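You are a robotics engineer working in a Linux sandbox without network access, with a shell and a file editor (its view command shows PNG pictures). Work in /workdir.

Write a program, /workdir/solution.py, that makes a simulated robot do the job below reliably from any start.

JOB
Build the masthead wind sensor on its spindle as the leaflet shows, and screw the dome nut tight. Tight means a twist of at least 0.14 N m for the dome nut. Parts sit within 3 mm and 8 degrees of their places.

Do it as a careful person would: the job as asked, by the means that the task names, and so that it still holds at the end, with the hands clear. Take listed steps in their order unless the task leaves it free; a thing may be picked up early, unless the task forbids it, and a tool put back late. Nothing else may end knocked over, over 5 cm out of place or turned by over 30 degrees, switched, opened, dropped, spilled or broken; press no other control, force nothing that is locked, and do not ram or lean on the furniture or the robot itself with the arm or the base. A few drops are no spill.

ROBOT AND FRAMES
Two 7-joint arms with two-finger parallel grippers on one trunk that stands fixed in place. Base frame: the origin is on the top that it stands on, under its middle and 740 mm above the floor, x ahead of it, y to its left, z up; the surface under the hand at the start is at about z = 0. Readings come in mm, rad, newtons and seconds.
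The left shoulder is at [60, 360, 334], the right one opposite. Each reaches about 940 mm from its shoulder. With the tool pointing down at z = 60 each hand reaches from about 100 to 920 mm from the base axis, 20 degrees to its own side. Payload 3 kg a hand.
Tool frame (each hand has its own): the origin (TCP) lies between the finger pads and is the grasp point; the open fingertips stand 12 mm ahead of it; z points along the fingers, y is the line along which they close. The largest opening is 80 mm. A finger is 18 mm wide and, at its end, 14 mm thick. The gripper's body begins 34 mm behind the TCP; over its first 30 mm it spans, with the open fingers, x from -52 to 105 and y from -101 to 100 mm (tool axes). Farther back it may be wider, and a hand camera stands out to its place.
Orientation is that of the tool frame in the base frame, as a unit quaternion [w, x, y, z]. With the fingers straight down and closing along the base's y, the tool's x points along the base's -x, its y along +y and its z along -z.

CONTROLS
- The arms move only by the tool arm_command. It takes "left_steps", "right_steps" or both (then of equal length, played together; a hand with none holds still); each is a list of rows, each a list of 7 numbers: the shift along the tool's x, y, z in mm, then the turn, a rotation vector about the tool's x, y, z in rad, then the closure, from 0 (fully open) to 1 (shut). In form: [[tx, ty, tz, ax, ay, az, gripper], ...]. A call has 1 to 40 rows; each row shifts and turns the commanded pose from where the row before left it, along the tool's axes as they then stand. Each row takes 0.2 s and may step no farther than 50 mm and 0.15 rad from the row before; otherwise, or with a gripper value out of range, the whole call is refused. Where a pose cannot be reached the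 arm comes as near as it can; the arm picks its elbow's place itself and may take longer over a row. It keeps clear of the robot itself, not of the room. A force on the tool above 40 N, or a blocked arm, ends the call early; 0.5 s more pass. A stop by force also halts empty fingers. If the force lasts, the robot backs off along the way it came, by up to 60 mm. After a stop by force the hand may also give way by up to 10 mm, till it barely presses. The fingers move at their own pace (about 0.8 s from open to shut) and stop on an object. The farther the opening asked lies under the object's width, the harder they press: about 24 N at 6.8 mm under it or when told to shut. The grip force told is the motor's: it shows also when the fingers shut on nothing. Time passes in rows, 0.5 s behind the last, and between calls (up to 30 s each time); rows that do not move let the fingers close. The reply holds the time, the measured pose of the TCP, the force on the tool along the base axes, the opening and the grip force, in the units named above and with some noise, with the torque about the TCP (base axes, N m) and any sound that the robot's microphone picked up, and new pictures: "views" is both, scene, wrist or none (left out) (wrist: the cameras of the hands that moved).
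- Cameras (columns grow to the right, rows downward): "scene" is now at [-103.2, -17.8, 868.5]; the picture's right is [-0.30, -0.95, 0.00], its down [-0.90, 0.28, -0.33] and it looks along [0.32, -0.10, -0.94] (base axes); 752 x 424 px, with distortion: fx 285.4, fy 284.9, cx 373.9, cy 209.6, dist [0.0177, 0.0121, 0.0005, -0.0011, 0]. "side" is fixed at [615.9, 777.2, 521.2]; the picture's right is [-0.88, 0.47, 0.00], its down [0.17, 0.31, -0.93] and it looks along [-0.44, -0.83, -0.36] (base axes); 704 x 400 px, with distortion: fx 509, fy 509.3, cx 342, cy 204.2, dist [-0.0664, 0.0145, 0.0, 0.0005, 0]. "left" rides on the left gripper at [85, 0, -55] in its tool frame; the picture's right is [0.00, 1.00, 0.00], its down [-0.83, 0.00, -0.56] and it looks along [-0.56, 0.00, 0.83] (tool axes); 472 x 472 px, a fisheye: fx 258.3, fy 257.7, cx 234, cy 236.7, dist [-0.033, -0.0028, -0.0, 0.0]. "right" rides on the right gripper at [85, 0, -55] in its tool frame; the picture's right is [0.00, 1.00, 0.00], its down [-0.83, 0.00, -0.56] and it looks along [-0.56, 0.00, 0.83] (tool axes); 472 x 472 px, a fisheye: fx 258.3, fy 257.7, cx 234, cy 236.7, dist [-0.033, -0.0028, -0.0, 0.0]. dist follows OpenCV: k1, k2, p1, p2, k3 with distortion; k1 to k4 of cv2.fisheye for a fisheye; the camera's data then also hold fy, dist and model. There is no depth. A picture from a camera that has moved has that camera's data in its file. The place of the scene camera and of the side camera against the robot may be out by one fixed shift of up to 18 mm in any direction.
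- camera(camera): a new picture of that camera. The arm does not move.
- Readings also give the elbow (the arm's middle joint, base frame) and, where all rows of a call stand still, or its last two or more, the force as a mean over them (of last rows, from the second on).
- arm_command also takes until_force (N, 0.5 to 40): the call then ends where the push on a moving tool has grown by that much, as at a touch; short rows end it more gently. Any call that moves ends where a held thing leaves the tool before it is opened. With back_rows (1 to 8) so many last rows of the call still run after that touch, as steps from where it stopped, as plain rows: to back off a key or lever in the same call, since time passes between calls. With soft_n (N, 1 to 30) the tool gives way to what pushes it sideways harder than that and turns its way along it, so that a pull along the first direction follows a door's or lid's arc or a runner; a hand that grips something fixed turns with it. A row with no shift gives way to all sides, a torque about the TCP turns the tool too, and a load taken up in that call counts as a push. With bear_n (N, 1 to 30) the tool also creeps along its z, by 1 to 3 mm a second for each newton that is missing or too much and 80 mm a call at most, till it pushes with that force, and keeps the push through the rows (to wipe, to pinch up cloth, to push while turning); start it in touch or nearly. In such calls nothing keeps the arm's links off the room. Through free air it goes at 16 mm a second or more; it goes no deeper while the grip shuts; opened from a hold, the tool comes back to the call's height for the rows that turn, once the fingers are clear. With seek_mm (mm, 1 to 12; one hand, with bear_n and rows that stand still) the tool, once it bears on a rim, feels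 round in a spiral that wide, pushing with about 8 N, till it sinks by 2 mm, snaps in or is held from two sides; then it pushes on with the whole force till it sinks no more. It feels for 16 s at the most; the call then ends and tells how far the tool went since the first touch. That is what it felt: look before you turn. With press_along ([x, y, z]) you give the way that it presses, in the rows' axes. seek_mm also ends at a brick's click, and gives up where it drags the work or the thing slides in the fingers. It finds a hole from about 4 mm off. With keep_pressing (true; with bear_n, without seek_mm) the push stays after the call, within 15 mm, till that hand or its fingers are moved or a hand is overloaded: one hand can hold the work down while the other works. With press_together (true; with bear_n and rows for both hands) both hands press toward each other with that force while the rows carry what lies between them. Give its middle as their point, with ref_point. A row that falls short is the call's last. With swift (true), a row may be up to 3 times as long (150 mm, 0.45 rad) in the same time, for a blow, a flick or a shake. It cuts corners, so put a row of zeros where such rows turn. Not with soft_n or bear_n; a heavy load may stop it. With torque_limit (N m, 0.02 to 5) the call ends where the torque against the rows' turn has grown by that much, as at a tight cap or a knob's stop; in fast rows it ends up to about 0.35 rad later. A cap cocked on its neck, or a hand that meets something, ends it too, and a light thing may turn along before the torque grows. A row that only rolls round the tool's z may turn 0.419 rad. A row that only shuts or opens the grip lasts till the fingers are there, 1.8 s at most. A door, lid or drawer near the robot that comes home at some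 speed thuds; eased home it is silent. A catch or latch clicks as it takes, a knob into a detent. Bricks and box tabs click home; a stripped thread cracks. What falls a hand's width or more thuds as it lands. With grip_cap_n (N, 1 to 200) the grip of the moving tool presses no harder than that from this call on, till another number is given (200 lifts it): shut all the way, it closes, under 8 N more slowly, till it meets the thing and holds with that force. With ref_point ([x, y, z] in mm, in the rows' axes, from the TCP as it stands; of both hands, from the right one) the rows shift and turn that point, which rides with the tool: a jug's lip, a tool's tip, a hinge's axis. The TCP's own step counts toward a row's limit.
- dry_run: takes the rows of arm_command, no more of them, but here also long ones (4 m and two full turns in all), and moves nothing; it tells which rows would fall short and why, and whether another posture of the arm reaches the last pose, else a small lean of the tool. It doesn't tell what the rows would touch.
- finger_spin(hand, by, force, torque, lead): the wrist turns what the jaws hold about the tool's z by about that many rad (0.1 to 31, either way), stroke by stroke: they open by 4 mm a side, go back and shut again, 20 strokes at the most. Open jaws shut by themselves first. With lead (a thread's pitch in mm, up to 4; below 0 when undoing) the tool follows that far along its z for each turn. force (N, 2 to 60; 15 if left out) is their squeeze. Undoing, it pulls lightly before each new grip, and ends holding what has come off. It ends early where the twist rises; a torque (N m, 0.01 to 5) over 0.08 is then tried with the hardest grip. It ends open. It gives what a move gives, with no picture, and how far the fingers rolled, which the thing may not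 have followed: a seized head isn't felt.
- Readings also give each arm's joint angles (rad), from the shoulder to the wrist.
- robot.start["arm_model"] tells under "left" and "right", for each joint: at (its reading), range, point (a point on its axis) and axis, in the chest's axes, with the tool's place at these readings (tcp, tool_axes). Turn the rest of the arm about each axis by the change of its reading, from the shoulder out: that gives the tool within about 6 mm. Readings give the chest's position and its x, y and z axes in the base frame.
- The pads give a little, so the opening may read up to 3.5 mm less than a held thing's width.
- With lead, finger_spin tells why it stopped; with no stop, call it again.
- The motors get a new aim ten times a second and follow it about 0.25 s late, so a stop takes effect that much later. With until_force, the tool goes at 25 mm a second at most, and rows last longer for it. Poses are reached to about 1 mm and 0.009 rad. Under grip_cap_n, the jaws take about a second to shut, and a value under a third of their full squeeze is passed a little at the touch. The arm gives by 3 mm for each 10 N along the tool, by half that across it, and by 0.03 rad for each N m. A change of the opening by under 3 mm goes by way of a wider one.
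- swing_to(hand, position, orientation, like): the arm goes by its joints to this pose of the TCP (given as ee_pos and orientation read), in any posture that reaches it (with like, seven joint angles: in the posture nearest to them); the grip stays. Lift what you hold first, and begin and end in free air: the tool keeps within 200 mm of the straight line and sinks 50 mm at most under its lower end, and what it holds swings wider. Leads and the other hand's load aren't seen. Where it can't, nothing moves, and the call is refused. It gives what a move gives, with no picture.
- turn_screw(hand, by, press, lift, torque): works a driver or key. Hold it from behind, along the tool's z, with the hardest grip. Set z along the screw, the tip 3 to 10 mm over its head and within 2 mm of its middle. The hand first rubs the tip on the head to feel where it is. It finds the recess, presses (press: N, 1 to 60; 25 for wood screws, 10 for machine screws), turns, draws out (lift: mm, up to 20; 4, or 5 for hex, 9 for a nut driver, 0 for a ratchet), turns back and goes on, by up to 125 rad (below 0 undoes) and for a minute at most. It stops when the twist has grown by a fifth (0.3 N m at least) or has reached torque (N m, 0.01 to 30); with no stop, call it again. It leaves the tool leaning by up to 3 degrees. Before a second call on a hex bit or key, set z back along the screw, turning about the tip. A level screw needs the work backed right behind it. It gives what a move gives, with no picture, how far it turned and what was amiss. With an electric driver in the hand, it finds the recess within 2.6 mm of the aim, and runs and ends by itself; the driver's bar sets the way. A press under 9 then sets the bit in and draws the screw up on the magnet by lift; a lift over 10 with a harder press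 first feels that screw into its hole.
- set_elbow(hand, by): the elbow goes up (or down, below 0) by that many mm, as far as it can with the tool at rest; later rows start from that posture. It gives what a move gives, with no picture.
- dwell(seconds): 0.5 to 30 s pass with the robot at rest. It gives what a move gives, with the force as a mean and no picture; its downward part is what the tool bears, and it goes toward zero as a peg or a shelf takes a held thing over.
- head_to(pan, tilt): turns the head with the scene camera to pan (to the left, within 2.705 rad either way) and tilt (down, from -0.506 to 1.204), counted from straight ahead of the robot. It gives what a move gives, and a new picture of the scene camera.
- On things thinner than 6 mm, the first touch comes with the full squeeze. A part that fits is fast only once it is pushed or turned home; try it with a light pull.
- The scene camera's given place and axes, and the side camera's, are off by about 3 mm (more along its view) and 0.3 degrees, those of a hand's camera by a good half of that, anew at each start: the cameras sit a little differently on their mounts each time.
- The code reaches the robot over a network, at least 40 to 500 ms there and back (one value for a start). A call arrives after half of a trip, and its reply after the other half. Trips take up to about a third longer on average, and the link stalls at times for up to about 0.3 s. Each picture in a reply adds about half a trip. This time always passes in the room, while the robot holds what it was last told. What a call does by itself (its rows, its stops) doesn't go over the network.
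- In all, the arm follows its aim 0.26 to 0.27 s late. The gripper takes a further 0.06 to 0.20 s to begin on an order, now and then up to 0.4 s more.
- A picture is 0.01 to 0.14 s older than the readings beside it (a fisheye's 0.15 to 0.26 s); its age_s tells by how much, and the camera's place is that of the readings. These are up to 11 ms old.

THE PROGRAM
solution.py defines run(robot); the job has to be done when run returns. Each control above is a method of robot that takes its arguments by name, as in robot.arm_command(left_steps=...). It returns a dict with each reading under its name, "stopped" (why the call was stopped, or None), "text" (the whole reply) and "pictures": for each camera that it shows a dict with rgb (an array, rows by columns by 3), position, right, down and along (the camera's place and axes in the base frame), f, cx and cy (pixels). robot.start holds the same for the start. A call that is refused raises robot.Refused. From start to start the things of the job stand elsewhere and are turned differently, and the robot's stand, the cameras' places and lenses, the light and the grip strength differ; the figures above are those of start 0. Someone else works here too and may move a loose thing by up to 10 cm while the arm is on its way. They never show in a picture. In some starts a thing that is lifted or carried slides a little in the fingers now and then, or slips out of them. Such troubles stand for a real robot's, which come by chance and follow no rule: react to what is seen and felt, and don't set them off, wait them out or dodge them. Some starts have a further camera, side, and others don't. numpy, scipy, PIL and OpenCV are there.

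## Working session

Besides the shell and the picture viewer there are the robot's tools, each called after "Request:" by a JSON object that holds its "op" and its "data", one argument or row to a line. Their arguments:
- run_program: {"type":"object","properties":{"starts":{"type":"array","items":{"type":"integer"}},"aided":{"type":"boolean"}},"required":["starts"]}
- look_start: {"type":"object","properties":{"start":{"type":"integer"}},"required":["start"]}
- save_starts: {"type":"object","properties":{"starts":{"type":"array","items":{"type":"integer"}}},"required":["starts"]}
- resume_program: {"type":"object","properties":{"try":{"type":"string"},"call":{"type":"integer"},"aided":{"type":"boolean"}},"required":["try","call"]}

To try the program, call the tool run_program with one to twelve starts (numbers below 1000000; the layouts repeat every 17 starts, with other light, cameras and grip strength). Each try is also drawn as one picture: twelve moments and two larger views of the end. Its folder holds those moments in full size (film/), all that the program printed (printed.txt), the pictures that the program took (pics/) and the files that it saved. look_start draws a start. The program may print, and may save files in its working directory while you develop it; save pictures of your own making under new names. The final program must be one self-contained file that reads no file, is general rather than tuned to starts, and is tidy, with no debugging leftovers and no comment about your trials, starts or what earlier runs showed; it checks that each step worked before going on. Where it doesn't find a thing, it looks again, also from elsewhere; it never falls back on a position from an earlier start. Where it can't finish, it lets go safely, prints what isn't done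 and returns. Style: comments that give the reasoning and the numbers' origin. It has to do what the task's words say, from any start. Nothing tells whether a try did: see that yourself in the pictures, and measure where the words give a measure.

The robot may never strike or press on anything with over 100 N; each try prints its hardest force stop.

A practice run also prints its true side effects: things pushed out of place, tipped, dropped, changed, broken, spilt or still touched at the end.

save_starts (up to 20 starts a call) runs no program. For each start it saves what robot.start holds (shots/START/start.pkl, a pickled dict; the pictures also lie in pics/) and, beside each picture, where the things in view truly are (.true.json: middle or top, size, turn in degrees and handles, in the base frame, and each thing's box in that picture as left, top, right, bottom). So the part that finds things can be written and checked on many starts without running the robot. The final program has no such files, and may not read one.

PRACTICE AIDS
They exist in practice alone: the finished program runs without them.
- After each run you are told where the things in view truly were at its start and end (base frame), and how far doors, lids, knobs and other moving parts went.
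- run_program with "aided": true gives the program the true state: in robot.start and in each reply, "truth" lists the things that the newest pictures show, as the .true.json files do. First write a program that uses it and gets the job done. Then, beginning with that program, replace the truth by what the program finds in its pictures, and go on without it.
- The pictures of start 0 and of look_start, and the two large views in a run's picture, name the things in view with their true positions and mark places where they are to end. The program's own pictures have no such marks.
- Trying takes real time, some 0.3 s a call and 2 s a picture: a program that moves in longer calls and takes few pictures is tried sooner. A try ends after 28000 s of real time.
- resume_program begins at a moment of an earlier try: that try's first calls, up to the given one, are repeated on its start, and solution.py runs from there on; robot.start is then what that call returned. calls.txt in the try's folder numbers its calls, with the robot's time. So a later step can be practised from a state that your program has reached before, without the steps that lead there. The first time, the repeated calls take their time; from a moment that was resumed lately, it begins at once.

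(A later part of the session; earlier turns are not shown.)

```bash
cd /workdir && cat src/a_geom.py src/b_shapes.py
```

```text
import collections
import functools
import heapq

import cv2
import numpy as np
from scipy.spatial import cKDTree
from scipy.spatial.transform import Rotation

# ---------------------------------------------------------------------------------------------
# Poses: 4 x 4 matrices, in mm and rad
# ---------------------------------------------------------------------------------------------
rad, deg, norm = np.radians, np.degrees, np.linalg.norm
EX, EY, EZ = np.eye(3)


def unit(v):
    v = np.asarray(v, float)
    return v / (norm(v, axis=-1, keepdims=True) + 1e-12)


def rot(v):
    return cv2.Rodrigues(np.asarray(v, float))[0]


def rotvec(R):
    return Rotation.from_matrix(R).as_rotvec()


def pose(R, p=(0, 0, 0)):
    T = np.eye(4)
    T[:3, :3], T[:3, 3] = R, p
    return T


def shift(x, y, z):
    return pose(np.eye(3), (x, y, z))


def up(height):
    return shift(0, 0, height)


def turn(axis, degrees):
    return pose(rot(np.asarray(axis, float) * rad(degrees)))


def twist(v):
    return pose(rot(v[3:]), v[:3])


def inv(T):
    return pose(T[:3, :3].T, -T[:3, :3].T @ T[:3, 3])


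def apply(T, points):
    return np.asarray(points, float) @ T[:3, :3].T + T[:3, 3]


def heading(v):
    return deg(np.arctan2(v[1], v[0]))


def wrap(a, period=360.):
    return (a + period / 2) % period - period / 2


def angle(a, b):
    return deg(np.arccos(np.clip(unit(a) @ unit(b), -1, 1)))


def swivel(a, b):
    """The smallest turn that takes direction a to direction b."""
    return turn(unit(np.cross(a, b) + 1e-9 * EX), angle(a, b))


def apart(A, B, point=(0, 0, 0)):
    """How far a point of a thing lies apart in two poses (mm), and the angle between them (degrees)."""
    return norm(apply(A, point) - apply(B, point)), deg(norm(rotvec(A[:3, :3].T @ B[:3, :3])))


def about(point, T):
    return shift(*point) @ T @ shift(*-np.asarray(point, float))


def box_cloud(x, y, z, step):
    grid = [np.linspace(a, b, max(2, int(np.ceil((b - a) / step)) + 1)) for a, b in (x, y, z)]
    P = np.stack(np.meshgrid(*grid, indexing='ij'), -1)
    inner = np.zeros(P.shape[:3], bool)
    inner[1:-1, 1:-1, 1:-1] = True
    return P[~inner]


def tube_cloud(a, b, radius, step):
    a, b = np.asarray(a, float), np.asarray(b, float)
    R = swivel(EZ, b - a)[:3, :3]

    def ring(r):
        t = np.linspace(0, 2 * np.pi, max(4, int(np.ceil(2 * np.pi * r / step))), endpoint=False)
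        return r * np.c_[np.cos(t), np.sin(t), 0 * t] @ R.T
    wall = [ring(radius) + c for c in np.linspace(a, b, int(np.ceil(norm(b - a) / step)) + 1)]
    return np.vstack(wall + [ring(r) + c for r in np.arange(radius - step, 0, -step) for c in (a, b)])


# ---------------------------------------------------------------------------------------------
# Shapes: each thing is a few convex solids. Their edges are fitted to the pictures, and points
# on their skins are what the hands keep clear of.
# ---------------------------------------------------------------------------------------------
class Solid:
    """A convex solid lofted through rings of points. One ring alone is an outline on a face."""

    def __init__(self, rings, colour=None, crease=25):
        rings = np.asarray(rings, float)
        count, after = rings.shape[1], np.roll(rings, -1, 1)
        self.rings, self.colour, self.crease = rings, colour, crease
        self.corners, self.flat = rings.reshape(-1, 3), len(rings) == 1
        mid = self.corners.mean(0)
        cap = unit(np.cross(rings[0] - rings[0].mean(0), after[0] - rings[0].mean(0)).sum(0))
        if self.flat:
            a, b = rings[0], after[0]
            n1 = n2 = np.tile(cap, (count, 1))
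            outward = unit(np.cross(b - a, cap))
        else:
            side = unit(np.cross(after[1:] - rings[:-1], rings[1:] - after[:-1]))
            side *= np.sign(((rings[:-1] - mid) * side).sum(-1))[..., None]
            cap = cap * np.sign((rings[0, 0] - mid) @ cap)
            faces = np.concatenate([np.tile(cap, (1, count, 1)), side, np.tile(-cap, (1, count, 1))])
            a, b, n1, n2 = [np.concatenate(pair).reshape(-1, 3) for pair in (
                (rings, rings[:-1]), (after, rings[1:]), (faces[:-1], side), (faces[1:], np.roll(side, 1, 1)))]
            outward = unit(n1 + n2)
            self.normals = np.vstack([side.reshape(-1, 3), cap, -cap])
            self.offsets = (self.normals * np.vstack([rings[:-1].reshape(-1, 3), rings[0, 0], rings[-1, 0]])).sum(1)
            self.mid, self.reach = mid, norm(self.corners - mid, axis=1).max()
        # A sample every 1.5 mm is one every 3 px in a close picture.
        length = norm(b - a, axis=1)
        n = np.maximum(1, np.round(length / 1.5)).astype(int)
        i = np.repeat(np.arange(len(n)), n)
        along = (np.arange(len(i)) - np.repeat(np.cumsum(n) - n, n) + 0.5) / n[i]
        sharp = self.flat | ((n1 * n2).sum(1) < np.cos(rad(crease)))
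        self.samples = (a[i] + (b - a)[i] * along[:, None], ((b - a) / n[:, None])[i], n1[i], n2[i], outward[i],
                        sharp[i], np.full(len(i), self.flat and colour == 'hole'))

    def moved(self, T):
        return Solid(apply(T, self.rings), self.colour, self.crease)

    def hides(self, eye, points):
        hidden = np.zeros(len(points), bool)
        if self.flat:
            return hidden
        near = np.flatnonzero(norm(np.cross(unit(points - eye), self.mid - eye), axis=1) < self.reach)
        a = points[near] @ self.normals.T - self.offsets + 0.05
        b = self.normals @ eye - self.offsets + 0.05
        t = a / (a - b + 1e-12)
        enter = np.where((a > 0) & (b <= 0), t, 0).max(1, initial=0)
        leave = np.where((a <= 0) & (b > 0), t, 1).min(1, initial=1)
        hidden[near] = (enter < leave) & ~((a > 0) & (b > 0)).any(1)
        return hidden


def block(x, y, z, colour):
    return Solid([[(x[0], y[0], h), (x[1], y[0], h), (x[1], y[1], h), (x[0], y[1], h)] for h in z], colour)


def lathe(profile, colour, T=np.eye(4), sides=36, crease=25):
    a = np.arange(sides) * 2 * np.pi / sides
    return Solid(apply(T, [np.c_[r * np.cos(a), r * np.sin(a), np.full(sides, h)] for r, h in profile]), colour, crease)


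class Shape:
    def __init__(self, *solids):
        self.solids = solids
        self.points, self.step, self.n1, self.n2, self.outward, self.sharp, self.hole = [
            np.concatenate(c) for c in zip(*(s.samples for s in solids))]
        self.owner = np.concatenate([np.full(len(s.samples[0]), i) for i, s in enumerate(solids)])
        self.corners = np.vstack([s.corners for s in solids])
        self.mid = (self.corners.min(0) + self.corners.max(0)) / 2
        skin = np.vstack([self.corners, self.points])
        self.cloud = skin[np.unique(np.round(skin / 3), axis=0, return_index=True)[1]]

    def edges_seen(self, eye):
        """The samples on the contour, and on creases whose two faces both show."""
        to_eye = unit(eye - self.points)
        f1, f2 = (self.n1 * to_eye).sum(1), (self.n2 * to_eye).sum(1)
        i = np.flatnonzero(((f1 > 0) != (f2 > 0)) | (self.sharp & (f1 > 0.15) & (f2 > 0.15)))
        for k, solid in enumerate(self.solids):
            i = i[(self.owner[i] == k) | ~solid.hides(eye, self.points[i])]
        return i


# The kit's sizes, measured in close pictures. A round part has its origin in the middle of its
# underside. A pegged part has it at the root of its peg, with x along its bar and z up, so that
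# it is seated when its origin lies in the mouth of a socket.
HUB_RADIUS, HUB_DECK, HUB_HEIGHT, COLLAR_HEIGHT = 21.5, 19.7, 28.8, 16.
SOCKET_RADIUS = 13.7          # from the spindle to the middle of a socket
PEG_LENGTH = 14.
HOUSING_TOP, SPINDLE_TOP = 62., 148.
CUP_MIDDLE = np.array([42.6, 4.1, 4.0])
CUP_RADIUS = 19.1


def hub_shape(sockets, colour):
    mouth = [(SOCKET_RADIUS + x, y, HUB_DECK) for x, y in ((-5.8, -4.9), (5.8, -4.9), (5.8, 4.9), (-5.8, 4.9))]
    return Shape(lathe([(HUB_RADIUS, 0), (HUB_RADIUS, HUB_DECK)], colour),
                 lathe([(7.7, HUB_DECK), (7.7, HUB_HEIGHT)], colour, sides=24),
                 lathe([(4.2, HUB_HEIGHT)], 'hole', sides=16), lathe([(4.6, 0)], 'hole', turn(EX, 180), sides=16),
                 *[Solid([apply(turn(EZ, 360 * k / sockets), mouth)], 'hole') for k in range(sockets)])


def cup_shape():
    T = shift(*CUP_MIDDLE) @ turn(EX, -90)      # the cup opens toward the part's y
    a = rad([84, 70, 56, 42, 28, 14, 0])
    return Shape(block((-4.4, 24.5), (-3.6, 3.6), (0, 7.7), 'black'), block((-4.4, 4.4), (-3.6, 3.6), (-13.2, 0), 'black'),
                 lathe(np.c_[CUP_RADIUS * np.cos(a), -17.7 * np.sin(a)], 'black', T, sides=30), lathe([(17.3, 0)], 'hole', T))


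def nose_shape():
    bullet = [(7.2, 25.9), (7.3, 28.4), (7.2, 40.2), (4.5, 46.9), (1.7, 52.3)]
    return Shape(block((-4.4, 25.9), (-4, 4), (0, 7.2), 'grey'), block((-4.4, 4.4), (-4, 4), (-14.4, 0), 'grey'),
                 lathe(bullet, 'yellow', shift(0, 0, 3.5) @ turn(EY, 90), sides=20, crease=50))


def fin_shape():
    blade = [(70.5, -2.7), (112.2, -18.6), (120.9, -18.6), (120.9, 37), (108.5, 37), (70.5, 9)]
    return Shape(block((-4.4, 76.3), (-4, 4), (0, 7), 'orange'), block((-4.4, 4.4), (-4, 4), (-14.4, 0), 'orange'),
                 Solid([[(x, y, z) for x, z in blade] for y in (-1.2, 1.2)], 'orange'))


SHAPES = {
    'vane hub': hub_shape(2, 'grey'), 'cup hub': hub_shape(3, 'black'),
    'nose weight': nose_shape(), 'tail fin': fin_shape(), 'cup arm': cup_shape(),
    'spacer collar': Shape(lathe([(18.9, 0), (18.9, COLLAR_HEIGHT)], 'blue'), lathe([(4.2, COLLAR_HEIGHT)], 'hole', sides=16),
                           lathe([(4.2, 0)], 'hole', turn(EX, 180), sides=16)),
    'dome nut': Shape(lathe([(18.2, 0), (18.2, 12.5), (15.1, 17.9)], 'white'), lathe([(4.2, 0)], 'hole', turn(EX, 180), sides=16)),
}
ROUND = ('vane hub', 'spacer collar', 'cup hub', 'dome nut')
SOCKETS = {'vane hub': 2, 'cup hub': 3}
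BASE = Shape(Solid([[(x, y, 4.7) for x, y in ((-42, -50), (42, -50), (42, 50), (-42, 50))]]),
             lathe([(18.2, 36.5), (19.2, 37.5), (19.2, HOUSING_TOP - 1.8), (17.7, HOUSING_TOP - 0.3)], 'white', crease=60),
             lathe([(3.95, HOUSING_TOP), (3.95, SPINDLE_TOP - 1.5), (3.1, SPINDLE_TOP - 0.2)], 'grey', sides=20, crease=80))
# The two wooden racks, and the leaflet: a 420 mm wide sheet that leans back by 30 degrees on its prop.
RACKS = [Shape(block((-11, 11), (-half, half), (0, 22), 'wood')) for half in (50, 80)]
LEAFLET = Shape(Solid([[(0, y, 0), (193, y, 0), (152, y, 263)] for y in (-210, 210)], 'paper'))


def lying(shape, R):
    """The pose in which a shape, turned by R, rests on the bench with its middle over the origin."""
    return shift(*-apply(R, shape.mid)[:2], -apply(R, shape.corners)[:, 2].min()) @ R


# The ways in which each part comes to rest, the usual one first. The fin's is in its rack.
RESTS = {kind: [lying(SHAPES[kind], R) for R in turns] for kind, turns in {
    'vane hub': (turn(EX, 0), turn(EX, 180), turn(EX, 147), turn(EX, 90)),
    'cup hub': (turn(EX, 0), turn(EX, 180), turn(EX, 147), turn(EX, 90)),
    'spacer collar': (turn(EX, 0), turn(EX, 90)),
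    'dome nut': (turn(EX, 0), turn(EX, 180), turn(EX, 90)),
    'cup arm': (turn(EY, -14) @ turn(EX, 88), turn(EX, -90)),
    'nose weight': (turn(EY, 16.5), turn(EY, -6) @ turn(EX, 90), turn(EY, -6) @ turn(EX, -90)),
    'tail fin': (turn(EY, 2.3), turn(EX, 90), turn(EX, -90))}.items()}
RESTS['tail fin'][0][2, 3] = 26.7


def laid_flat(kind, T):
    """Pose T, put into the way of resting that is nearest to it."""
    mid, upright = SHAPES[kind].mid, T[2, :3]
    if kind in ROUND:       # only the slant of its axis counts
        rest = min(RESTS[kind], key=lambda R: abs(R[2, 2] - upright[2]))
        upright = np.r_[unit(upright[:2] + 1e-9) * norm(rest[2, :2]), rest[2, 2]]
    else:
        rest = min(RESTS[kind], key=lambda R: angle(R[2, :3], upright))
        upright = rest[2, :3]
    R = swivel(T[:3, :3] @ upright, EZ) @ pose(T[:3, :3])
    return shift(*apply(T, mid)[:2], apply(rest, mid)[2]) @ R @ shift(*-mid)


def socket_turns(kind, T):
    return [T @ turn(EZ, a) for a in range(0, 360 // SOCKETS[kind], 20)]
```

```bash
cd /workdir && cat src/c_sight.py
```

```text
# ---------------------------------------------------------------------------------------------
# The gripper's own shape (tool frame), measured with the other hand's camera
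# ---------------------------------------------------------------------------------------------
DOWN = np.diag([-1., 1., -1., 1.])
CAMERA = pose(np.array([[0, 1, 0], [-0.8268, 0, -0.5624], [-0.5624, 0, 0.8268]]).T, (85, 0, -55))


def hand_boxes(opening):
    """Middles and half sizes of the boxes that make up a gripper."""
    w = opening / 2
    boxes = [((-19, 19), (-103, 103), (-107, -34)),                                # body
             ((-44, 44), (-44, 44), (-160, -92)), ((-20, 20), (-103, 103), (-150, -107)),   # flange, handle
             ((-53, -19), (-16, 16), (-83, -42)),                                  # the box on its back
             ((19, 50), (-5, 5), (-97, -79)), ((50, 80), (-5, 5), (-86, -68)),     # the camera's strut
             ((73, 110), (-14, 14), (-88, -49))]                                   # the camera
    for s in (1, -1):                                                              # a finger, from its pad up
        boxes += [((-9, 9), (s * w, s * (w + 14)), (-9, 12)), ((-10, 10), (s * (w + 8), s * (w + 21)), (-16, -4)),
                  ((-10.5, 10.5), (s * (w + 12), s * (w + 27)), (-34, -14))]
    boxes = np.array(boxes, float)
    return boxes.mean(2), np.abs(boxes[..., 1] - boxes[..., 0]) / 2


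def hand_hides(T, opening, eye, points, grow=0.):
    mid, half = hand_boxes(opening)
    a, b = apply(inv(T), eye), apply(inv(T), points)
    keep = (np.abs(a - mid) > half + 6).any(1)          # a camera isn't hidden by its own housing
    d = (b - a)[:, None] + 1e-9
    t1, t2 = (mid[keep] - half[keep] - grow - a) / d, (mid[keep] + half[keep] + grow - a) / d
    enter, leave = np.minimum(t1, t2).max(2), np.maximum(t1, t2).min(2)
    return ((enter < leave) & (leave > 0) & (enter < 1)).any(1)


def eye_pose(point, azimuth, elevation, distance, roll=0.):
    """The tool pose from which the hand's camera looks at the point along that way (degrees)."""
    a, e = rad(azimuth), rad(elevation)
    look, right = np.array([np.cos(a) * np.cos(e), np.sin(a) * np.cos(e), -np.sin(e)]), np.array([-np.sin(a), np.cos(a), 0])
    return pose(np.stack([right, np.cross(look, right), look], 1), point - distance * look) @ turn(EZ, roll) @ inv(CAMERA)


# ---------------------------------------------------------------------------------------------
# Fitting shapes to the edges in the hand cameras' pictures
# ---------------------------------------------------------------------------------------------
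class View:
    def __init__(self, picture, mount, seat, grippers, links=()):
        self.rgb, self.grippers, self.links = np.ascontiguousarray(picture['rgb']), grippers, links
        self.mount, self.seat, self.T = mount, seat, mount @ twist(seat)
        self.focal, self.centre = np.array([picture['f'], picture['fy']]), np.array([picture['cx'], picture['cy']])
        self.dist = np.asarray(picture['dist'], float)
        # Grey parts are as bright as the bench, so colour differences count as edges too.
        r, g, b = np.moveaxis(self.rgb.astype(np.float32) / 255, 2, 0)
        self.tones = np.dstack([(r + g + b) / 3, 1.5 * (g - (r + b) / 2), r - b])

    def lens(self, P):
        r = np.hypot(P[..., 0], P[..., 1]) + 1e-9
        theta = np.arctan2(r, P[..., 2])
        gain = theta * np.polyval([*self.dist[3::-1], 1], theta ** 2) / r
        return P[..., :2] * gain[..., None] * self.focal + self.centre

    def project(self, points):
        return self.lens(apply(inv(self.T), points))

    def shows(self, points, blockers=()):
        """Which points are inside the fisheye's circle and not behind an arm or a known thing."""
        uv, eye = self.project(points), self.T[:3, 3]
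        ok = (norm(uv - self.centre, axis=1) < 0.56 * len(self.rgb)) & (uv > 5).all(1) & (uv < len(self.rgb) - 6).all(1)
        for T, opening in self.grippers:
            ok[ok] = ~hand_hides(T, opening, eye, points[ok], 0.7)
        sight = points - eye
        for middle, radius in self.links:       # the balls round the links are a little too large
            along = np.clip(sight @ (middle - eye) / (sight * sight).sum(1), 0, 1)
            ok &= norm(eye + along[:, None] * sight - middle, axis=1) > 0.85 * radius
        for shape, T in blockers:
            for solid in shape.solids:
                ok[ok] = ~solid.hides(apply(inv(T), eye), apply(inv(T), points[ok]))
        return ok

    def colours(self):
        """How far each pixel has each of the kit's colours (0 to 1). Log ratios against the green bench
        close by cancel shade and colour cast. The bounds lie between the values measured on the things."""
        def ramp(x, zero, one):
            return np.clip((x - zero) / (one - zero), 0, 1)

        def blur(image):
            small = cv2.resize(image, None, fx=0.25, fy=0.25, interpolation=cv2.INTER_AREA)
            return cv2.resize(sum(w * cv2.GaussianBlur(small, (0, 0), s) for s, w in ((1.5, 1), (5, 0.1), (15, 0.01))), image.shape[::-1])
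        r, g, b = np.moveaxis(np.log(cv2.GaussianBlur(self.rgb.astype(np.float32), (0, 0), 0.7) + 8), 2, 0)
        green, warm, light = g - (r + b) / 2, r - b, (r + g + b) / 3
        likely = (green > 0.07) & (green < 0.35) & (np.abs(warm) < 0.4) & (light > 3.6)
        usual = np.median(np.c_[green[likely], warm[likely]], 0) if likely.sum() > 2000 else (0.14, 0.)
        green = green / np.float32(usual[0])
        bench = np.exp(-((green - 1) / 0.3) ** 2) * (np.abs(warm - usual[1]) < 0.3) * (light > 3.5) + np.float32(1e-6)
        warm, light = [x - blur(x * bench) / blur(bench) for x in (warm, light)]
        plain = ramp(green, 0.7, 0.45) * ramp(warm, 0.35, 0.2) * ramp(warm, -0.8, -0.55)
        return {'bench': ramp(green, 0.45, 0.75) * ramp(green, 1.8, 1.5) * ramp(np.abs(warm), 0.35, 0.2) * ramp(light, -1.2, -0.9),
                'plain': plain, 'black': ramp(light, -0.5, -0.9) * ramp(green, 1.1, 0.7) * ramp(np.abs(warm), 0.7, 0.5),
                'grey': plain * ramp(light, -1.3, -0.7) * np.maximum(ramp(light, 0.5, 0.25), ramp(warm, -0.01, -0.06)),
                'white': plain * ramp(light, 0.1, 0.4) * ramp(warm, -0.12, -0.05), 'blue': ramp(warm, -0.55, -0.9),
                'yellow': ramp(warm, 0.25, 0.6) * ramp(green, 1., 1.6), 'orange': ramp(warm, 0.3, 0.7) * ramp(green, 0.3, -0.2),
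                'wood': ramp(warm, 0.25, 0.45) * ramp(green, -0.3, 0.1) * ramp(green, 1.6, 1.2)}


def read(image, uv):
    uv = uv.astype(np.float32)
    return cv2.remap(image, uv[..., 0], uv[..., 1], cv2.INTER_CUBIC, borderMode=cv2.BORDER_REPLICATE)


class Edges:
    """For each edge sample of a shape, the edges of a picture within `reach` px across it."""

    def __init__(self, view, shape, T, reach, blockers):
        i = shape.edges_seen(apply(inv(T), view.T[:3, 3]))
        i = i[view.shows(apply(T, shape.points[i]), blockers)]
        self.count = len(i)
        if not self.count:
            return
        C = inv(view.T) @ T
        self.P = apply(C, shape.points[i])
        uv = view.lens(self.P)
        slope = np.stack([view.lens(self.P + 0.01 * e) - uv for e in np.eye(3)], 2) / 0.01
        step, outward = [np.einsum('nij,nj->ni', slope, v[i] @ C[:3, :3].T) for v in (shape.step, shape.outward)]
        along = unit(step)
        across = along[:, ::-1] * [-1, 1]
        across *= np.where((outward * across).sum(1) < 0, -1, 1)[:, None]
        self.pull = np.einsum('ni,nij->nj', across, slope)      # px across the edge for each mm
        self.span, self.owner = np.minimum(norm(step, axis=1), 4), shape.owner[i]
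        offsets = np.arange(-reach - 1.5, reach + 1.6, 0.5)
        line = uv[:, None] + offsets[:, None] * across[:, None]
        profile = sum(read(view.tones, line + a * along[:, None]) for a in (-1.2, 0, 1.2)) / 3
        rise = profile[:, 3:] - profile[:, :-3]
        size = norm(rise, axis=2)
        a, b, c = size[:, :-2], size[:, 1:-1], size[:, 2:]
        self.at = offsets[1:-4] + 0.75 + 0.25 * np.clip((a - c) / np.minimum(a - 2 * b + c, -1e-9), -1, 1)
        # A step counts against the brightness around it, so that black parts and shade aren't lost.
        contrast = b / (0.12 + (profile[:, 4:-1, 0] + profile[:, 1:-4, 0]) / 2)
        peak = (b >= a) & (b > c) & (~shape.hole[i, None] | (rise[:, 1:-1, 0] > 0))
        self.sure = peak * contrast ** 2 / (contrast ** 2 + 0.07 ** 2)
        self.worth = self.sure * (0.35 + 0.65 * np.minimum(contrast / 0.35, 1))

    def choose(self, moved, spread):
        """Each sample's distance to its likeliest edge, and that edge's weight."""
        miss = self.at - moved[:, None]
        like = self.worth / (1 + (miss / spread) ** 2) ** 2
        best = np.arange(self.count), like.argmax(1)
        return miss[best], like[best] * self.span / 2

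    def support(self, moved):
        return (self.sure * np.exp(-0.5 * ((self.at - moved[:, None]) / 0.9) ** 2)).max(1)


COARSE = ((10, 4.), (7, 2.5), (4, 1.5), (2, 0.8))       # (search reach, tolerance) in px, round by round
FINE = ((4, 1.5), (2, 0.8), (2, 0.6))


def fit(shape, T, views, sigma, rounds=COARSE, blockers=(), camera=None, axes=np.eye(3)):
    """Refine the pose T, which is believed to within sigma (mm along the three axes, degrees round
    them). Returns the pose and the share of the shape's edges that the pictures bear out. With
    `camera` (a 6-vector, changed in place) the camera's seat on its hand is fitted as well."""
    # The seat is off by about 2 mm (more along the view) and 0.2 degrees.
    weight = np.diag(1 / np.r_[sigma[:3], rad(sigma[3:]), [2, 2, 3, *rad([0.2] * 3)] if camera is not None else [1e-6] * 6] ** 2)
    for corner in (np.s_[:3, :3], np.s_[3:6, 3:6]):
        weight[corner] = axes @ weight[corner] @ axes.T
    first, mid, score = T, apply(T, shape.mid), 0.
    for reach, spread in rounds:
        centre, found = apply(T, shape.mid), []
        for view in views:
            if camera is not None:
                view.T = view.mount @ twist(camera)
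            e = Edges(view, shape, T, reach, blockers)
            if e.count:
                pull = e.pull @ view.T[:3, :3].T
                found.append((e, np.c_[pull, np.cross(apply(view.T, e.P) - centre, pull), -e.pull, -np.cross(e.P, e.pull)]))
        if sum(e.count for e, _ in found) < 15:
            return T, 0.
        drift = np.r_[centre - mid, rotvec(T[:3, :3] @ first[:3, :3].T), np.zeros(6) if camera is None else camera]
        x = np.zeros(12)
        for _ in range(6):
            H, g = weight, -weight @ (drift + x)
            for e, J in found:
                miss, w = e.choose(J @ x, spread)
                H, g = H + J.T @ (J * w[:, None]), g + J.T @ (w * miss)
            x = x + np.linalg.solve(H, g)
        T = shift(*x[:3]) @ about(centre, pose(rot(x[3:6]))) @ T
        if camera is not None:
            camera += x[6:]
        score = sum(e.support(J @ x) @ e.span for e, J in found) / sum(e.span.sum() for e, _ in found)
    return T, score


def best_fit(shape, guesses, views, sigma, blockers=(), rounds=COARSE, axes=np.eye(3)):
    T, _ = max((fit(shape, G, views, sigma, rounds, blockers, axes=axes) for G in guesses), key=lambda r: r[1])
    return fit(shape, T, views, sigma, FINE, blockers, axes=axes)


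# ---------------------------------------------------------------------------------------------
# Finding things: the pictures' colours are laid out on a plan of the bench, and a thing's
# outline from above is tried at every place and turn
# ---------------------------------------------------------------------------------------------
class BenchPlan:
    CELL = 2.

    def __init__(self, views, low, high, blockers=()):
        self.views, self.low, self.blockers, self.layers = views, np.asarray(low, float), blockers, {}
        self.grid = np.dstack(np.meshgrid(*[np.arange(a, b, self.CELL) for a, b in zip(low, high)]))
        self.free = np.ones(self.grid.shape[:2], np.float32)        # not taken up by a known thing
        for x, y, radius in ((0, 0, 58), (60, 360, 82), (60, -360, 82)):      # the camera stand and the arms' feet
            self.free *= norm(self.grid - (x, y), axis=2) > radius

    def layer(self, colour, height):
        """The colour's share at that height. Near and steep views count most: they smear least."""
        height = 8 * round(height / 8)
        if height not in self.layers:
            P = np.dstack([self.grid, np.full(self.free.shape, height)]).astype(np.float32)
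            coarse, seen = P[2::4, 2::4], []
            for view in self.views:
                d = view.T[:3, 3] - coarse
                weight = view.shows(coarse.reshape(-1, 3), self.blockers).reshape(d.shape[:2]) * (300 * d[..., 2] / (d * d).sum(2)) ** 3
                seen.append((view, view.project(P), cv2.resize(weight.astype(np.float32), self.free.shape[::-1])))
            total = sum(w for _, _, w in seen) + 1e-4
            self.layers[height] = functools.cache(lambda c: sum(read(view.colours[c], uv) * w for view, uv, w in seen) / total)
        return self.free * self.layers[height](colour)

    def outline(self, solids, T, size, origin):
        mask = np.zeros(size, np.uint8)
        for solid in solids:
            corners = (apply(T, solid.corners)[:, :2] - origin) / self.CELL
            cv2.fillConvexPoly(mask, cv2.convexHull(np.round(16 * corners).astype(np.int32)), 1, shift=4)
        return mask

    def take_out(self, shape, T):
        self.free *= 1 - self.outline(shape.solids, T, self.free.shape, self.low)

    def candidates(self, solids, rest, turns, count):
        """The best (score, pose) of a thing that rests so: by the share of each solid's colour within
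        its outline, less that share in a rim 8 mm wide. Bench in the rim counts for it."""
        corners, groups = np.vstack([apply(rest, s.corners) for s in solids]), {}
        n, height = int(norm(corners[:, :2], axis=1).max() / self.CELL) + 6, (corners[:, 2].min() + corners[:, 2].max()) / 2
        for solid in solids:
            if not solid.flat:
                groups.setdefault(solid.colour, []).append(solid)
        scores = np.zeros((len(turns), *self.free.shape), np.float32)
        for colour, group in groups.items():
            layer = self.layer(colour, height) - 0.5 * self.layer('bench', height)
            for score, a in zip(scores, turns):
                masks = np.array([self.outline([s], turn(EZ, a) @ rest, (2 * n + 1,) * 2, -n * self.CELL) for s in group])
                wide, near = [cv2.dilate(masks.max(0), cv2.getStructuringElement(cv2.MORPH_ELLIPSE, (w, w))) for w in (9, 3)]
                kernel = (masks / masks.sum((1, 2), keepdims=True)).mean(0) - (wide - near) / (wide - near).sum()
                score += cv2.filter2D(layer, -1, kernel.astype(np.float32), borderType=cv2.BORDER_CONSTANT) / len(groups)
        found = []
        for _ in range(count):
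            k, row, column = np.unravel_index(scores.argmax(), scores.shape)
            found.append((scores[k, row, column] / 1.5, shift(*self.grid[row, column], 0) @ turn(EZ, turns[k]) @ rest))
            # The next one has to lie 20 mm or 40 degrees from this one.
            scores[np.abs(wrap(np.asarray(turns) - turns[k])) < 40, max(0, row - 10):row + 11, max(0, column - 10):column + 11] = -1
        return found
```

```bash
cd /workdir && cat src/d_arm.py
```

```text
# ---------------------------------------------------------------------------------------------
# The arms: kinematics, what they must keep clear of, and ways from pose to pose
# ---------------------------------------------------------------------------------------------
# Balls round a gripper (tool frame x, y, z, radius), for its distance from the other arm.
HAND_BALLS = np.array([(0, y, -72, 46) for y in (-75, -25, 25, 75)] + [(0, y, -12, 30) for y in (-45, 0, 45)]
                      + [(90, 0, -68, 26), (45, 0, -85, 20), (-36, 0, -62, 30), (0, 70, -125, 30), (0, -70, -125, 30)], float)
# Elbow-up postures to start the search from; the left arm is the right one's mirror image.
SEEDS = np.array([[*upper, roll, 1.2, spin] for roll, spin in ((0, -0.8), (1.3, -2.3), (-1.3, 0.8)) for upper in (
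    (0.5, 0.2, 0.2, 2.3), (1.3, 0.6, -0.8, 2.3), (-0.3, 0.6, 1.0, 2.3), (-0.6, -0.8, 1.5, 2.5), (1.8, -0.8, -1.5, 2.5))])

REST = np.array([-0.65, -0.25, 0., 2.3, 0., 1.1, 0.])       # turned out over its own end of the bench
CRUISE = 32.        # mm: in free air a hand stays over the tallest part, wherever that may have been moved to


class Arm:
    def __init__(self, name, model, chest):
        self.name, self.side = name, 1 if name == 'left' else -1
        self.at, (self.lo, self.hi) = np.array(model['at']), np.array(model['range']).T
        self.point, self.axis = apply(chest, model['point']), unit(np.array(model['axis']) @ chest[:3, :3].T)
        self.tool = chest @ pose(np.array(model['tool_axes']).T, model['tcp'])
        self.skew = np.cross(np.eye(3), self.axis[:, None])
        # Balls round the links (joint, middle, radius). The forearm's last stretch is cranked inward.
        P, A, tcp, z = self.point, self.axis, self.tool[:3, 3], self.tool[:3, 2]
        up, fore, crank = unit(P[2] - P[1]), A[4] * np.sign(A[4] @ (P[4] - P[3])), -self.side * A[5]
        balls = [(0, P[1] + 60 * A[1], 72), (0, P[1] - 60 * A[1], 72), (1, P[1] + 110 * up, 66), (1, P[1] + 200 * up, 66),
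                 (2, P[1] + 265 * up, 66), (2, P[3] + 55 * A[3], 62), (2, P[3] - 55 * A[3], 62), (3, P[4] - 325 * fore, 66),
                 (4, P[4] - 260 * fore, 62), (4, P[4] - 200 * fore + 15 * crank, 62), (4, P[4] - 140 * fore + 65 * crank, 48),
                 (4, P[4] - 70 * fore + 85 * crank, 45), (4, P[4] + 75 * crank, 60), (5, P[4], 60),
                 (5, tcp - 207 * z, 52), (5, tcp - 250 * z, 54), (6, tcp - 160 * z, 48)]
        self.link_balls = len(balls)
        balls += [(6, apply(self.tool, b[:3]), b[3]) for b in HAND_BALLS]
        self.ball_joint, self.ball_middle, self.radius = [np.array(c) for c in zip(*balls)]
        self.closure = 0.
        self.seat = np.zeros(6)                             # how its camera's seat differs from the nominal one
        self.part, self.held, self.width = None, None, 0.   # what it holds, that thing's pose in the tool, its width
        self.exit = None                                    # the pose to back out to from a tight place
        self.claim = None                                   # postures that the other arm must leave room for
        self.shunned = []                                   # postures that the robot refused to swing to

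    def frames(self, q):
        d = (np.atleast_2d(q) - self.at)[..., None, None]
        R = np.eye(3) + np.sin(d) * self.skew + (1 - np.cos(d)) * (self.skew @ self.skew)
        F = np.zeros(R.shape[:2] + (4, 4))
        F[..., :3, :3], F[..., :3, 3], F[..., 3, 3] = R, self.point - (R @ self.point[..., None])[..., 0], 1
        for j in range(1, 7):
            F[:, j] = F[:, j - 1] @ F[:, j]
        return F

    def fk(self, q):
        return self.frames(q)[:, 6] @ self.tool

    def balls(self, q):
        F = self.frames(q)[:, self.ball_joint]
        return (F[..., :3, :3] @ self.ball_middle[..., None])[..., 0] + F[..., :3, 3]

    def gap_to(self, middles, radius, parked=False):
        """The least distance of each set of balls from this arm, as it stands or is about to move."""
        return np.min([(norm(middles[:, :, None] - own, axis=-1) - radius[:, None] - self.radius).min((1, 2))
                       for own in self.balls(REST if parked else self.q if self.claim is None else self.claim)], 0)

    def gap_beside(self, path, other_q):
        """Like gap_to along a path, for hands that are meant to meet: they count only at its end."""
        gaps = norm(self.balls(path)[:, :, None] - self.other.balls(other_q), axis=-1) - self.radius[:, None] - self.other.radius
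        gaps[:-1, self.link_balls - 1:, self.link_balls - 1:] = np.inf
        return min(gaps.min() - 5, gaps[-1].min() - 20)

    def slack(self, q):
        return np.minimum(q - self.lo, self.hi - q).min(-1)

    def ik(self, T, q, rounds, shun_limits=0.):
        """Damped least squares, many poses at once. Without shun_limits it moves the joints least,
        as the robot does in rows. 300 mm weigh as much as 1 rad."""
        q, T = np.array(np.atleast_2d(q), float), T.reshape(-1, 4, 4)
        for it in range(rounds + 1):
            F = self.frames(q)
            now = F[:, 6] @ self.tool
            e = np.c_[(T[:, :3, 3] - now[:, :3, 3]) / 300, rotvec(T[:, :3, :3] @ now[:, :3, :3].transpose(0, 2, 1))]
            miss = norm(e, axis=1)
            if it == rounds or (miss.max() < 1e-4 and not shun_limits):
                return q, miss
            axis = (F[..., :3, :3] @ self.axis[..., None])[..., 0]
            point = (F[..., :3, :3] @ self.point[..., None])[..., 0] + F[..., :3, 3]
            J = np.concatenate([np.cross(axis, now[:, None, :3, 3] - point) / 300, axis], 2)
            e *= np.minimum(1, 0.5 / (miss + 1e-9))[:, None]
            push = shun_limits * (it < rounds - 4) * (np.exp((self.lo - q) / 0.25) - np.exp((q - self.hi) / 0.25))
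            free = np.ones_like(q)
            for _ in range(2):          # a second time without the joints that press on their stops
                Jf = J * free[..., None]
                Jt = Jf.transpose(0, 2, 1)
                dq = free * push + (Jf @ np.linalg.solve(Jt @ Jf + 1e-3 * np.eye(6), e[..., None] - Jt @ push[..., None]))[..., 0]
                free = free * ~(((q >= self.hi) & (dq > 0)) | ((q <= self.lo) & (dq < 0)))
                if free.all():
                    break
            q = np.clip(q + dq * np.minimum(1, 0.5 / (np.abs(dq).max(1) + 1e-9))[:, None], self.lo, self.hi)

    def follow(self, q, poses):
        """The postures that straight rows through these poses lead to; None if they can't be followed."""
        out, T = [q], self.fk(q)[0]
        for goal in poses:
            w, d = rotvec(T[:3, :3].T @ goal[:3, :3]), goal[:3, 3] - T[:3, 3]
            n = int(max(norm(d) / 12, norm(w) / 0.07)) + 1
            for a in np.arange(1, n + 1) / n:
                (q,), miss = self.ik(pose(T[:3, :3] @ rot(w * a), T[:3, 3] + a * d), out[-1], 4)
                if miss[0] > 3e-3 or self.slack(q) < 0.04 or np.abs(q - out[-1]).max() > 0.35:
                    return None
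                out.append(q)
            T = goal
        return np.array(out)


class Room:
    """Named clouds of points, each with the margin that is to be kept from it."""

    def __init__(self):
        self.things, self.merged = {}, {}

    def put(self, name, points, margin):
        self.things[name], self.merged = (np.asarray(points, float), margin), {}

    def forget(self, name):
        self.things.pop(name, None)
        self.merged = {}

    def cloud(self, skip=()):
        if skip not in self.merged:
            use = [thing for name, thing in self.things.items() if name not in skip]
            points = np.vstack([p for p, _ in use])
            self.merged[skip] = points, np.concatenate([np.full(len(p), float(m)) for p, m in use]), cKDTree(points)
        return self.merged[skip]

    def hand_gap(self, T, opening, skip=(), far=12., floor=0.):
        """How far a gripper at each of these poses is from breaking a margin (mm, at most `far`)."""
        (points, margins, _), (mid, half), T = self.cloud(skip), hand_boxes(opening), T.reshape(-1, 4, 4)
        corners = (mid[:, None] + half[:, None] * CORNERS).reshape(-1, 3)
        height = T[:, 2, :3] @ corners.T + T[:, 2, 3:] - floor
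        # The fingertips are meant to come close to the bench; the rest keeps 3 mm off.
        gap = np.where(corners[:, 2] > -10, 8 * height - 4, height - 3).min(1, initial=far)
        centre = T[:, :3, 3] - 70 * T[:, :3, 2]
        for first in range(0, len(T), 100):
            c = centre[first:first + 100]
            i, j = np.nonzero((c * c).sum(1)[:, None] + (points * points).sum(1) - 2 * c @ points.T < (135 + far + margins) ** 2)
            i += first
            local = np.einsum('nk,nkj->nj', points[j] - T[i, :3, 3], T[i, :3, :3]).astype(np.float32)
            least = np.full(len(i), 1e3, np.float32)
            for m, h in zip(mid.astype(np.float32), half.astype(np.float32)):
                x, y, z = (np.abs(local - m) - h).T
                outside = np.sqrt(np.maximum(x, 0) ** 2 + np.maximum(y, 0) ** 2 + np.maximum(z, 0) ** 2)
                least = np.minimum(least, outside + np.minimum(np.maximum(np.maximum(x, y), z), 0))
            np.minimum.at(gap, i, least - margins[j])
        return gap

    def ball_gap(self, middles, radius, skip=()):
        _, margins, tree = self.cloud(skip)
        d, j = tree.query(middles.reshape(-1, 3), distance_upper_bound=140)
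        d = (d - np.append(margins, 0)[j]).reshape(middles.shape[:-1])
        return (np.minimum(d, middles[..., 2]) - radius).min(-1)


class Setback(Exception):
    """A step didn't go as planned; the caller looks again and tries anew."""


class Mover:
    def __init__(self, robot):
        self.robot, self.room, self.random = robot, Room(), np.random.default_rng(0)
        chest = pose(np.array(robot.start['chest axes']).T, robot.start['chest position'])
        self.arms = self.left, self.right = [Arm(n, robot.start['arm_model'][n], chest) for n in ('left', 'right')]
        self.left.other, self.right.other = self.right, self.left
        self.note(robot.start, *self.arms)
        # The robot's own fixed parts: the camera stand between the arms, its head, the arms' feet.
        # The robot itself lets no hand come nearer to a foot than about 24 mm.
        self.room.put('stand', np.vstack([tube_cloud((0, 0, 0), (0, 0, 66), 49, 8), tube_cloud((0, 0, 66), (0, 0, 90), 34, 10),
                                          box_cloud((-118, 72), (-26, 26), (90, 107), 7), tube_cloud((-5, 0, 107), (-140, 0, 800), 20, 14)]), 3.5)
        self.room.put('head', tube_cloud((-90, 0, 780), (-90, 0, 1000), 130, 40), 20)
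        for name, y in (('left foot', 360), ('right foot', -360)):
            self.room.put(name, np.vstack([tube_cloud((60, y, 0), (60, y, 140), 76, 14), tube_cloud((60, y, 140), (60, y, 230), 58, 16),
                                           box_cloud((-95, 60), (y - 96, y + 96), (0, 60), 20)]), 24)

    def note(self, reply, *unsure):
        """Take in a reply's readings. Rows go on from the commanded pose (`aim`), not from the
        measured one (`T`); where the robot chose its own end, the measured pose stands in for it."""
        for arm in self.arms:
            if arm.name + '_ee_pos' in reply:
                w, x, y, z = reply[arm.name + '_orientation']
                arm.T = pose(Rotation.from_quat([x, y, z, w]).as_matrix(), reply[arm.name + '_ee_pos'])
                arm.q, arm.opening = np.array(reply[arm.name + '_joint angles']), reply[arm.name + '_opening']
                arm.force = np.array(reply[arm.name + '_force'])
                if arm in unsure:
                    arm.aim = arm.T
        return reply

    def pictures(self, *arms):
        """A picture is up to 0.26 s old, so the arms rest first; their readings then place the cameras."""
        self.note(self.robot.dwell(seconds=0.5))
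        grippers = [(a.T, a.opening) for a in self.arms]
        links = [ball for a in self.arms for ball in zip(a.balls(a.q)[0, :a.link_balls], a.radius)]
        return [View(self.robot.camera(camera=a.name)['pictures'][a.name], a.T @ CAMERA, a.seat, grippers, links) for a in arms]

    # -- clearance ----------------------------------------------------------------------------
    def arm_gap(self, arm, q, parked=False):
        """The least distance of the links from the room, the arm's own shoulder and the other arm
        (as it stands, or as it would stand if parked)."""
        C, r, n = arm.balls(q), arm.radius, arm.link_balls
        gaps = [self.room.ball_gap(C[:, 2:8], r[2:8] + 6, (arm.name + ' foot',)), self.room.ball_gap(C[:, 8:n], r[8:n] + 3),
                (norm(C[:, 12:, None] - C[:, None, :4], axis=-1) - r[12:, None] - r[:4]).min((1, 2)) - 10,
                # Nothing is known of the room beyond the bench, so the arm stays over it.
                (np.minimum(np.minimum(C[..., 0] + 330, 800 - C[..., 0]), 860 - np.abs(C[..., 1])) - r).min(1),
                arm.other.gap_to(C, r, parked) - 15]
        return np.min(gaps + [100 * norm(np.atleast_2d(q) - bad, axis=1) - 25 for bad in arm.shunned], 0)

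    def gap(self, arm, q):
        T = arm.fk(q)
        gap = np.minimum(self.arm_gap(arm, q), self.room.hand_gap(T, arm.opening, floor=CRUISE))
        if arm.part:
            load = apply(arm.held, arm.part.shape.cloud[::2]) @ T[:, :3, :3].transpose(0, 2, 1) + T[:, None, :3, 3]
            gap = np.min([gap, self.room.ball_gap(load, 3.), load[..., 2].min(1) - CRUISE, arm.other.gap_to(load[:, ::4], np.zeros(1))], 0)
        return gap

    def postures(self, arm, T, parked=False):
        """For each pose the best posture and its cost (infinite where there is none): near the
        present one, off the joints' stops, well clear of things, and with the elbow high."""
        _, first, again = np.unique(np.round(T.reshape(-1, 16), 2) + 0., axis=0, return_index=True, return_inverse=True)
        # Few poses get more seeds: in a tight spot, the elbow's place decides.
        T, more = T.reshape(-1, 4, 4)[first], np.tile(SEEDS, (min(4, 30 // len(first)), 1))
        seeds = np.vstack([arm.q, SEEDS, np.clip(more + self.random.normal(0, 0.5, more.shape), arm.lo, arm.hi)])
        q, miss = arm.ik(np.repeat(T, len(seeds), 0), np.tile(seeds, (len(T), 1)), 28, 0.4)
        slack, cost = arm.slack(q), np.full(len(q), np.inf)
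        ok = np.flatnonzero((miss < 2e-3) & (slack > 0.08) & (q[:, 3] > 0.7))      # not stretched straight
        if len(ok):
            gap, elbow = self.arm_gap(arm, q[ok], parked), arm.balls(q[ok])[:, 5:7, 2].mean(1)
            cost[ok] = np.where(gap > 3, 0.25 * np.abs(q[ok] - arm.q).max(1) + 4 * np.maximum(0, 0.4 - slack[ok])
                                + np.maximum(0, 30 - gap) / 30 + np.maximum(0, 560 - elbow) / 250, np.inf)
        best = (cost.reshape(len(T), -1).argmin(1) + len(seeds) * np.arange(len(T)))[again.ravel()]
        return q[best], cost[best]

    # -- ways through free air ----------------------------------------------------------------
    def clear_along(self, arm, q, ends):
        """A way keeps 10 mm beyond all margins, save near an end that is tighter than that itself."""
        for part in (q[2::5], q):       # a quick look first
            if len(part):
                p = arm.fk(part)[:, :3, 3]
                need = np.min([np.minimum(10, gap - 1 + 0.1 * norm(p - end, axis=1)) for end, gap in ends], 0)
                if (self.gap(arm, part) < need).any():
                    return False
        return True

    def route(self, arm, goal):
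        """The shortest chain of straight joint moves to the goal, checked lazily. Ways over the two
        ends are tried first, then ever more random postures near those already known."""
        ends = [(arm.fk(q)[0, :3, 3], self.gap(arm, q)[0]) for q in (arm.q, goal)]
        nodes, known = [arm.q, goal], {}
        for attempt in range(5):
            if attempt == 1:
                for q in (arm.q, goal):
                    T = arm.fk(q)[0]
                    away = np.array([G for d in (60, 140, 240, 340) for G in (shift(0, 0, d) @ T, T @ shift(0, 0, -d))])
                    found, miss = arm.ik(away, np.tile(q, (len(away), 1)), 15)
                    nodes += list(found[miss < 1e-2])
            elif attempt > 1:
                a, b = np.array(nodes)[self.random.integers(len(nodes), size=(2, 60 * attempt))]
                q = a + (b - a) * self.random.random((len(a), 1)) + self.random.normal(0, 0.12 * attempt, a.shape)
                q = np.clip(q, arm.lo + 0.15, arm.hi - 0.15)
                nodes += list(q[(self.gap(arm, q) > 10) & (arm.fk(q)[:, 2, 2] < 0.3)][:12 * attempt])
            Q = np.array(nodes)
            P = arm.fk(Q)[:, :3, 3]
            cost = norm(Q[:, None] - Q, axis=2) + norm(P[:, None] - P, axis=2) / 150 + 0.3
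            for _ in range(40 * attempt + 1):
                heap, done = [(0., [0])], set()
                while heap and heap[0][1][-1] != 1:
                    c, path = heapq.heappop(heap)
                    if path[-1] not in done:
                        done.add(path[-1])
                        for j in set(range(len(Q))) - done:
                            if known.get(frozenset((path[-1], j)), True):
                                heapq.heappush(heap, (c + cost[path[-1], j], path + [j]))
                if not heap:
                    break
                path = heap[0][1]
                for i, j in zip(path, path[1:]):
                    if frozenset((i, j)) not in known:
                        steps = np.linspace(Q[i], Q[j], int(np.abs(Q[j] - Q[i]).max() / 0.035) + 2)
                        known[frozenset((i, j))] = self.clear_along(arm, steps, ends)
                    if not known[frozenset((i, j))]:
                        break
                else:
                    return Q[path]
        return None

    def swing(self, arm, q, T):
        x, y, z, w = Rotation.from_matrix(T[:3, :3]).as_quat()
        try:
            reply = self.robot.swing_to(hand=arm.name, position=T[:3, 3].tolist(), orientation=[w, x, y, z], like=q.tolist())
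        except self.robot.Refused as why:
            print('REFUSED', arm.name, why, arm.q, q, arm.other.q)  #D
            arm.shunned.append(q)
            return False
        arm.aim = T
        self.note(reply, *(self.arms if reply['stopped'] else ()))
        self.feel(arm)
        if reply['stopped']:
            raise Setback(reply['stopped'])
        return True

    def travel(self, arm, q, T):
        """Go to pose T in posture q; False if no way is found. Swings are kept short (1.2 rad), so
        that the robot's own way is the one that was checked."""
        for _ in range(3):
            path = self.route(arm, q) if self.arm_gap(arm, q)[0] > 0 else None
            if path is None:
                break
            stops = [s for a, b in zip(path, path[1:]) for s in np.linspace(a, b, int(np.abs(b - a).max() / 1.2) + 2)[1:]]
            if all(self.swing(arm, s, arm.fk(s)[0]) for s in stops[:-1]) and self.swing(arm, q, T):
                return True
        return False

    def go_to_best(self, arm, poses, costs):
        """Travel to the best of these poses that can be reached; False if there is none."""
        order = np.argsort(costs, kind='stable')
        for first in range(0, min(len(order), 400), 20):
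            batch = order[first:first + 20]
            q, cost = self.postures(arm, poses[batch])
            if any(np.isfinite(cost[i]) and self.travel(arm, q[i], poses[batch[i]]) for i in np.argsort(cost + costs[batch])[:4]):
                return True
        return False

    def park(self, arm):
        """If the other arm bars the way, that one goes first."""
        def rest(a):
            return np.abs(a.q - REST).max() < 0.3 or self.travel(a, REST, a.fk(REST)[0])
        if not (rest(arm) or (rest(arm.other) and rest(arm))):
            raise Setback(f'no way to park the {arm.name} arm')

    # -- rows ---------------------------------------------------------------------------------
    def feel(self, arm):
        """The pads give by up to 3.5 mm; jaws that have closed farther have lost what they held."""
        if arm.part and arm.opening < arm.width - 4.5:
            part, arm.part = arm.part, None
            part.T, part.sure = arm.T @ arm.held, False
            raise Setback(f'the {part.name} slipped out of the fingers')

    def command(self, arm, rows, **options):
        """True if the rows ran to their end."""
        for first in range(0, len(rows), 40):
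            reply = self.robot.arm_command(**{arm.name + '_steps': rows[first:first + 40]}, views='none', **options)
            self.note(reply, *([arm] if reply['stopped'] else []))
            self.feel(arm)
            if reply['stopped']:
                return False
        return True

    def move(self, arm, goal, step=20., spin=0.14, **options):
        w, d = rotvec(arm.aim[:3, :3].T @ goal[:3, :3]), goal[:3, 3] - arm.aim[:3, 3]
        n = int(max(norm(d) / step, norm(w) / spin)) + 1
        rows = [[*((arm.aim[:3, :3] @ rot(w * i / n)).T @ d / n).tolist(), *(w / n).tolist(), arm.closure] for i in range(n)]
        arm.aim = goal
        return self.command(arm, rows, **options)

    def glide(self, arm, goal, **options):
        """A straight move that is to meet nothing."""
        if not self.move(arm, goal, **options) or apart(arm.T, goal)[0] > 4:
            arm.aim = arm.T
            raise Setback(f'the {arm.name} hand was held up on its way')

    def grip(self, arm, opening):
        closure = float(np.clip(1 - opening / 80, 0, 1))
        if closure != arm.closure:
            arm.closure = closure
            self.command(arm, [[0.] * 6 + [closure]])
```

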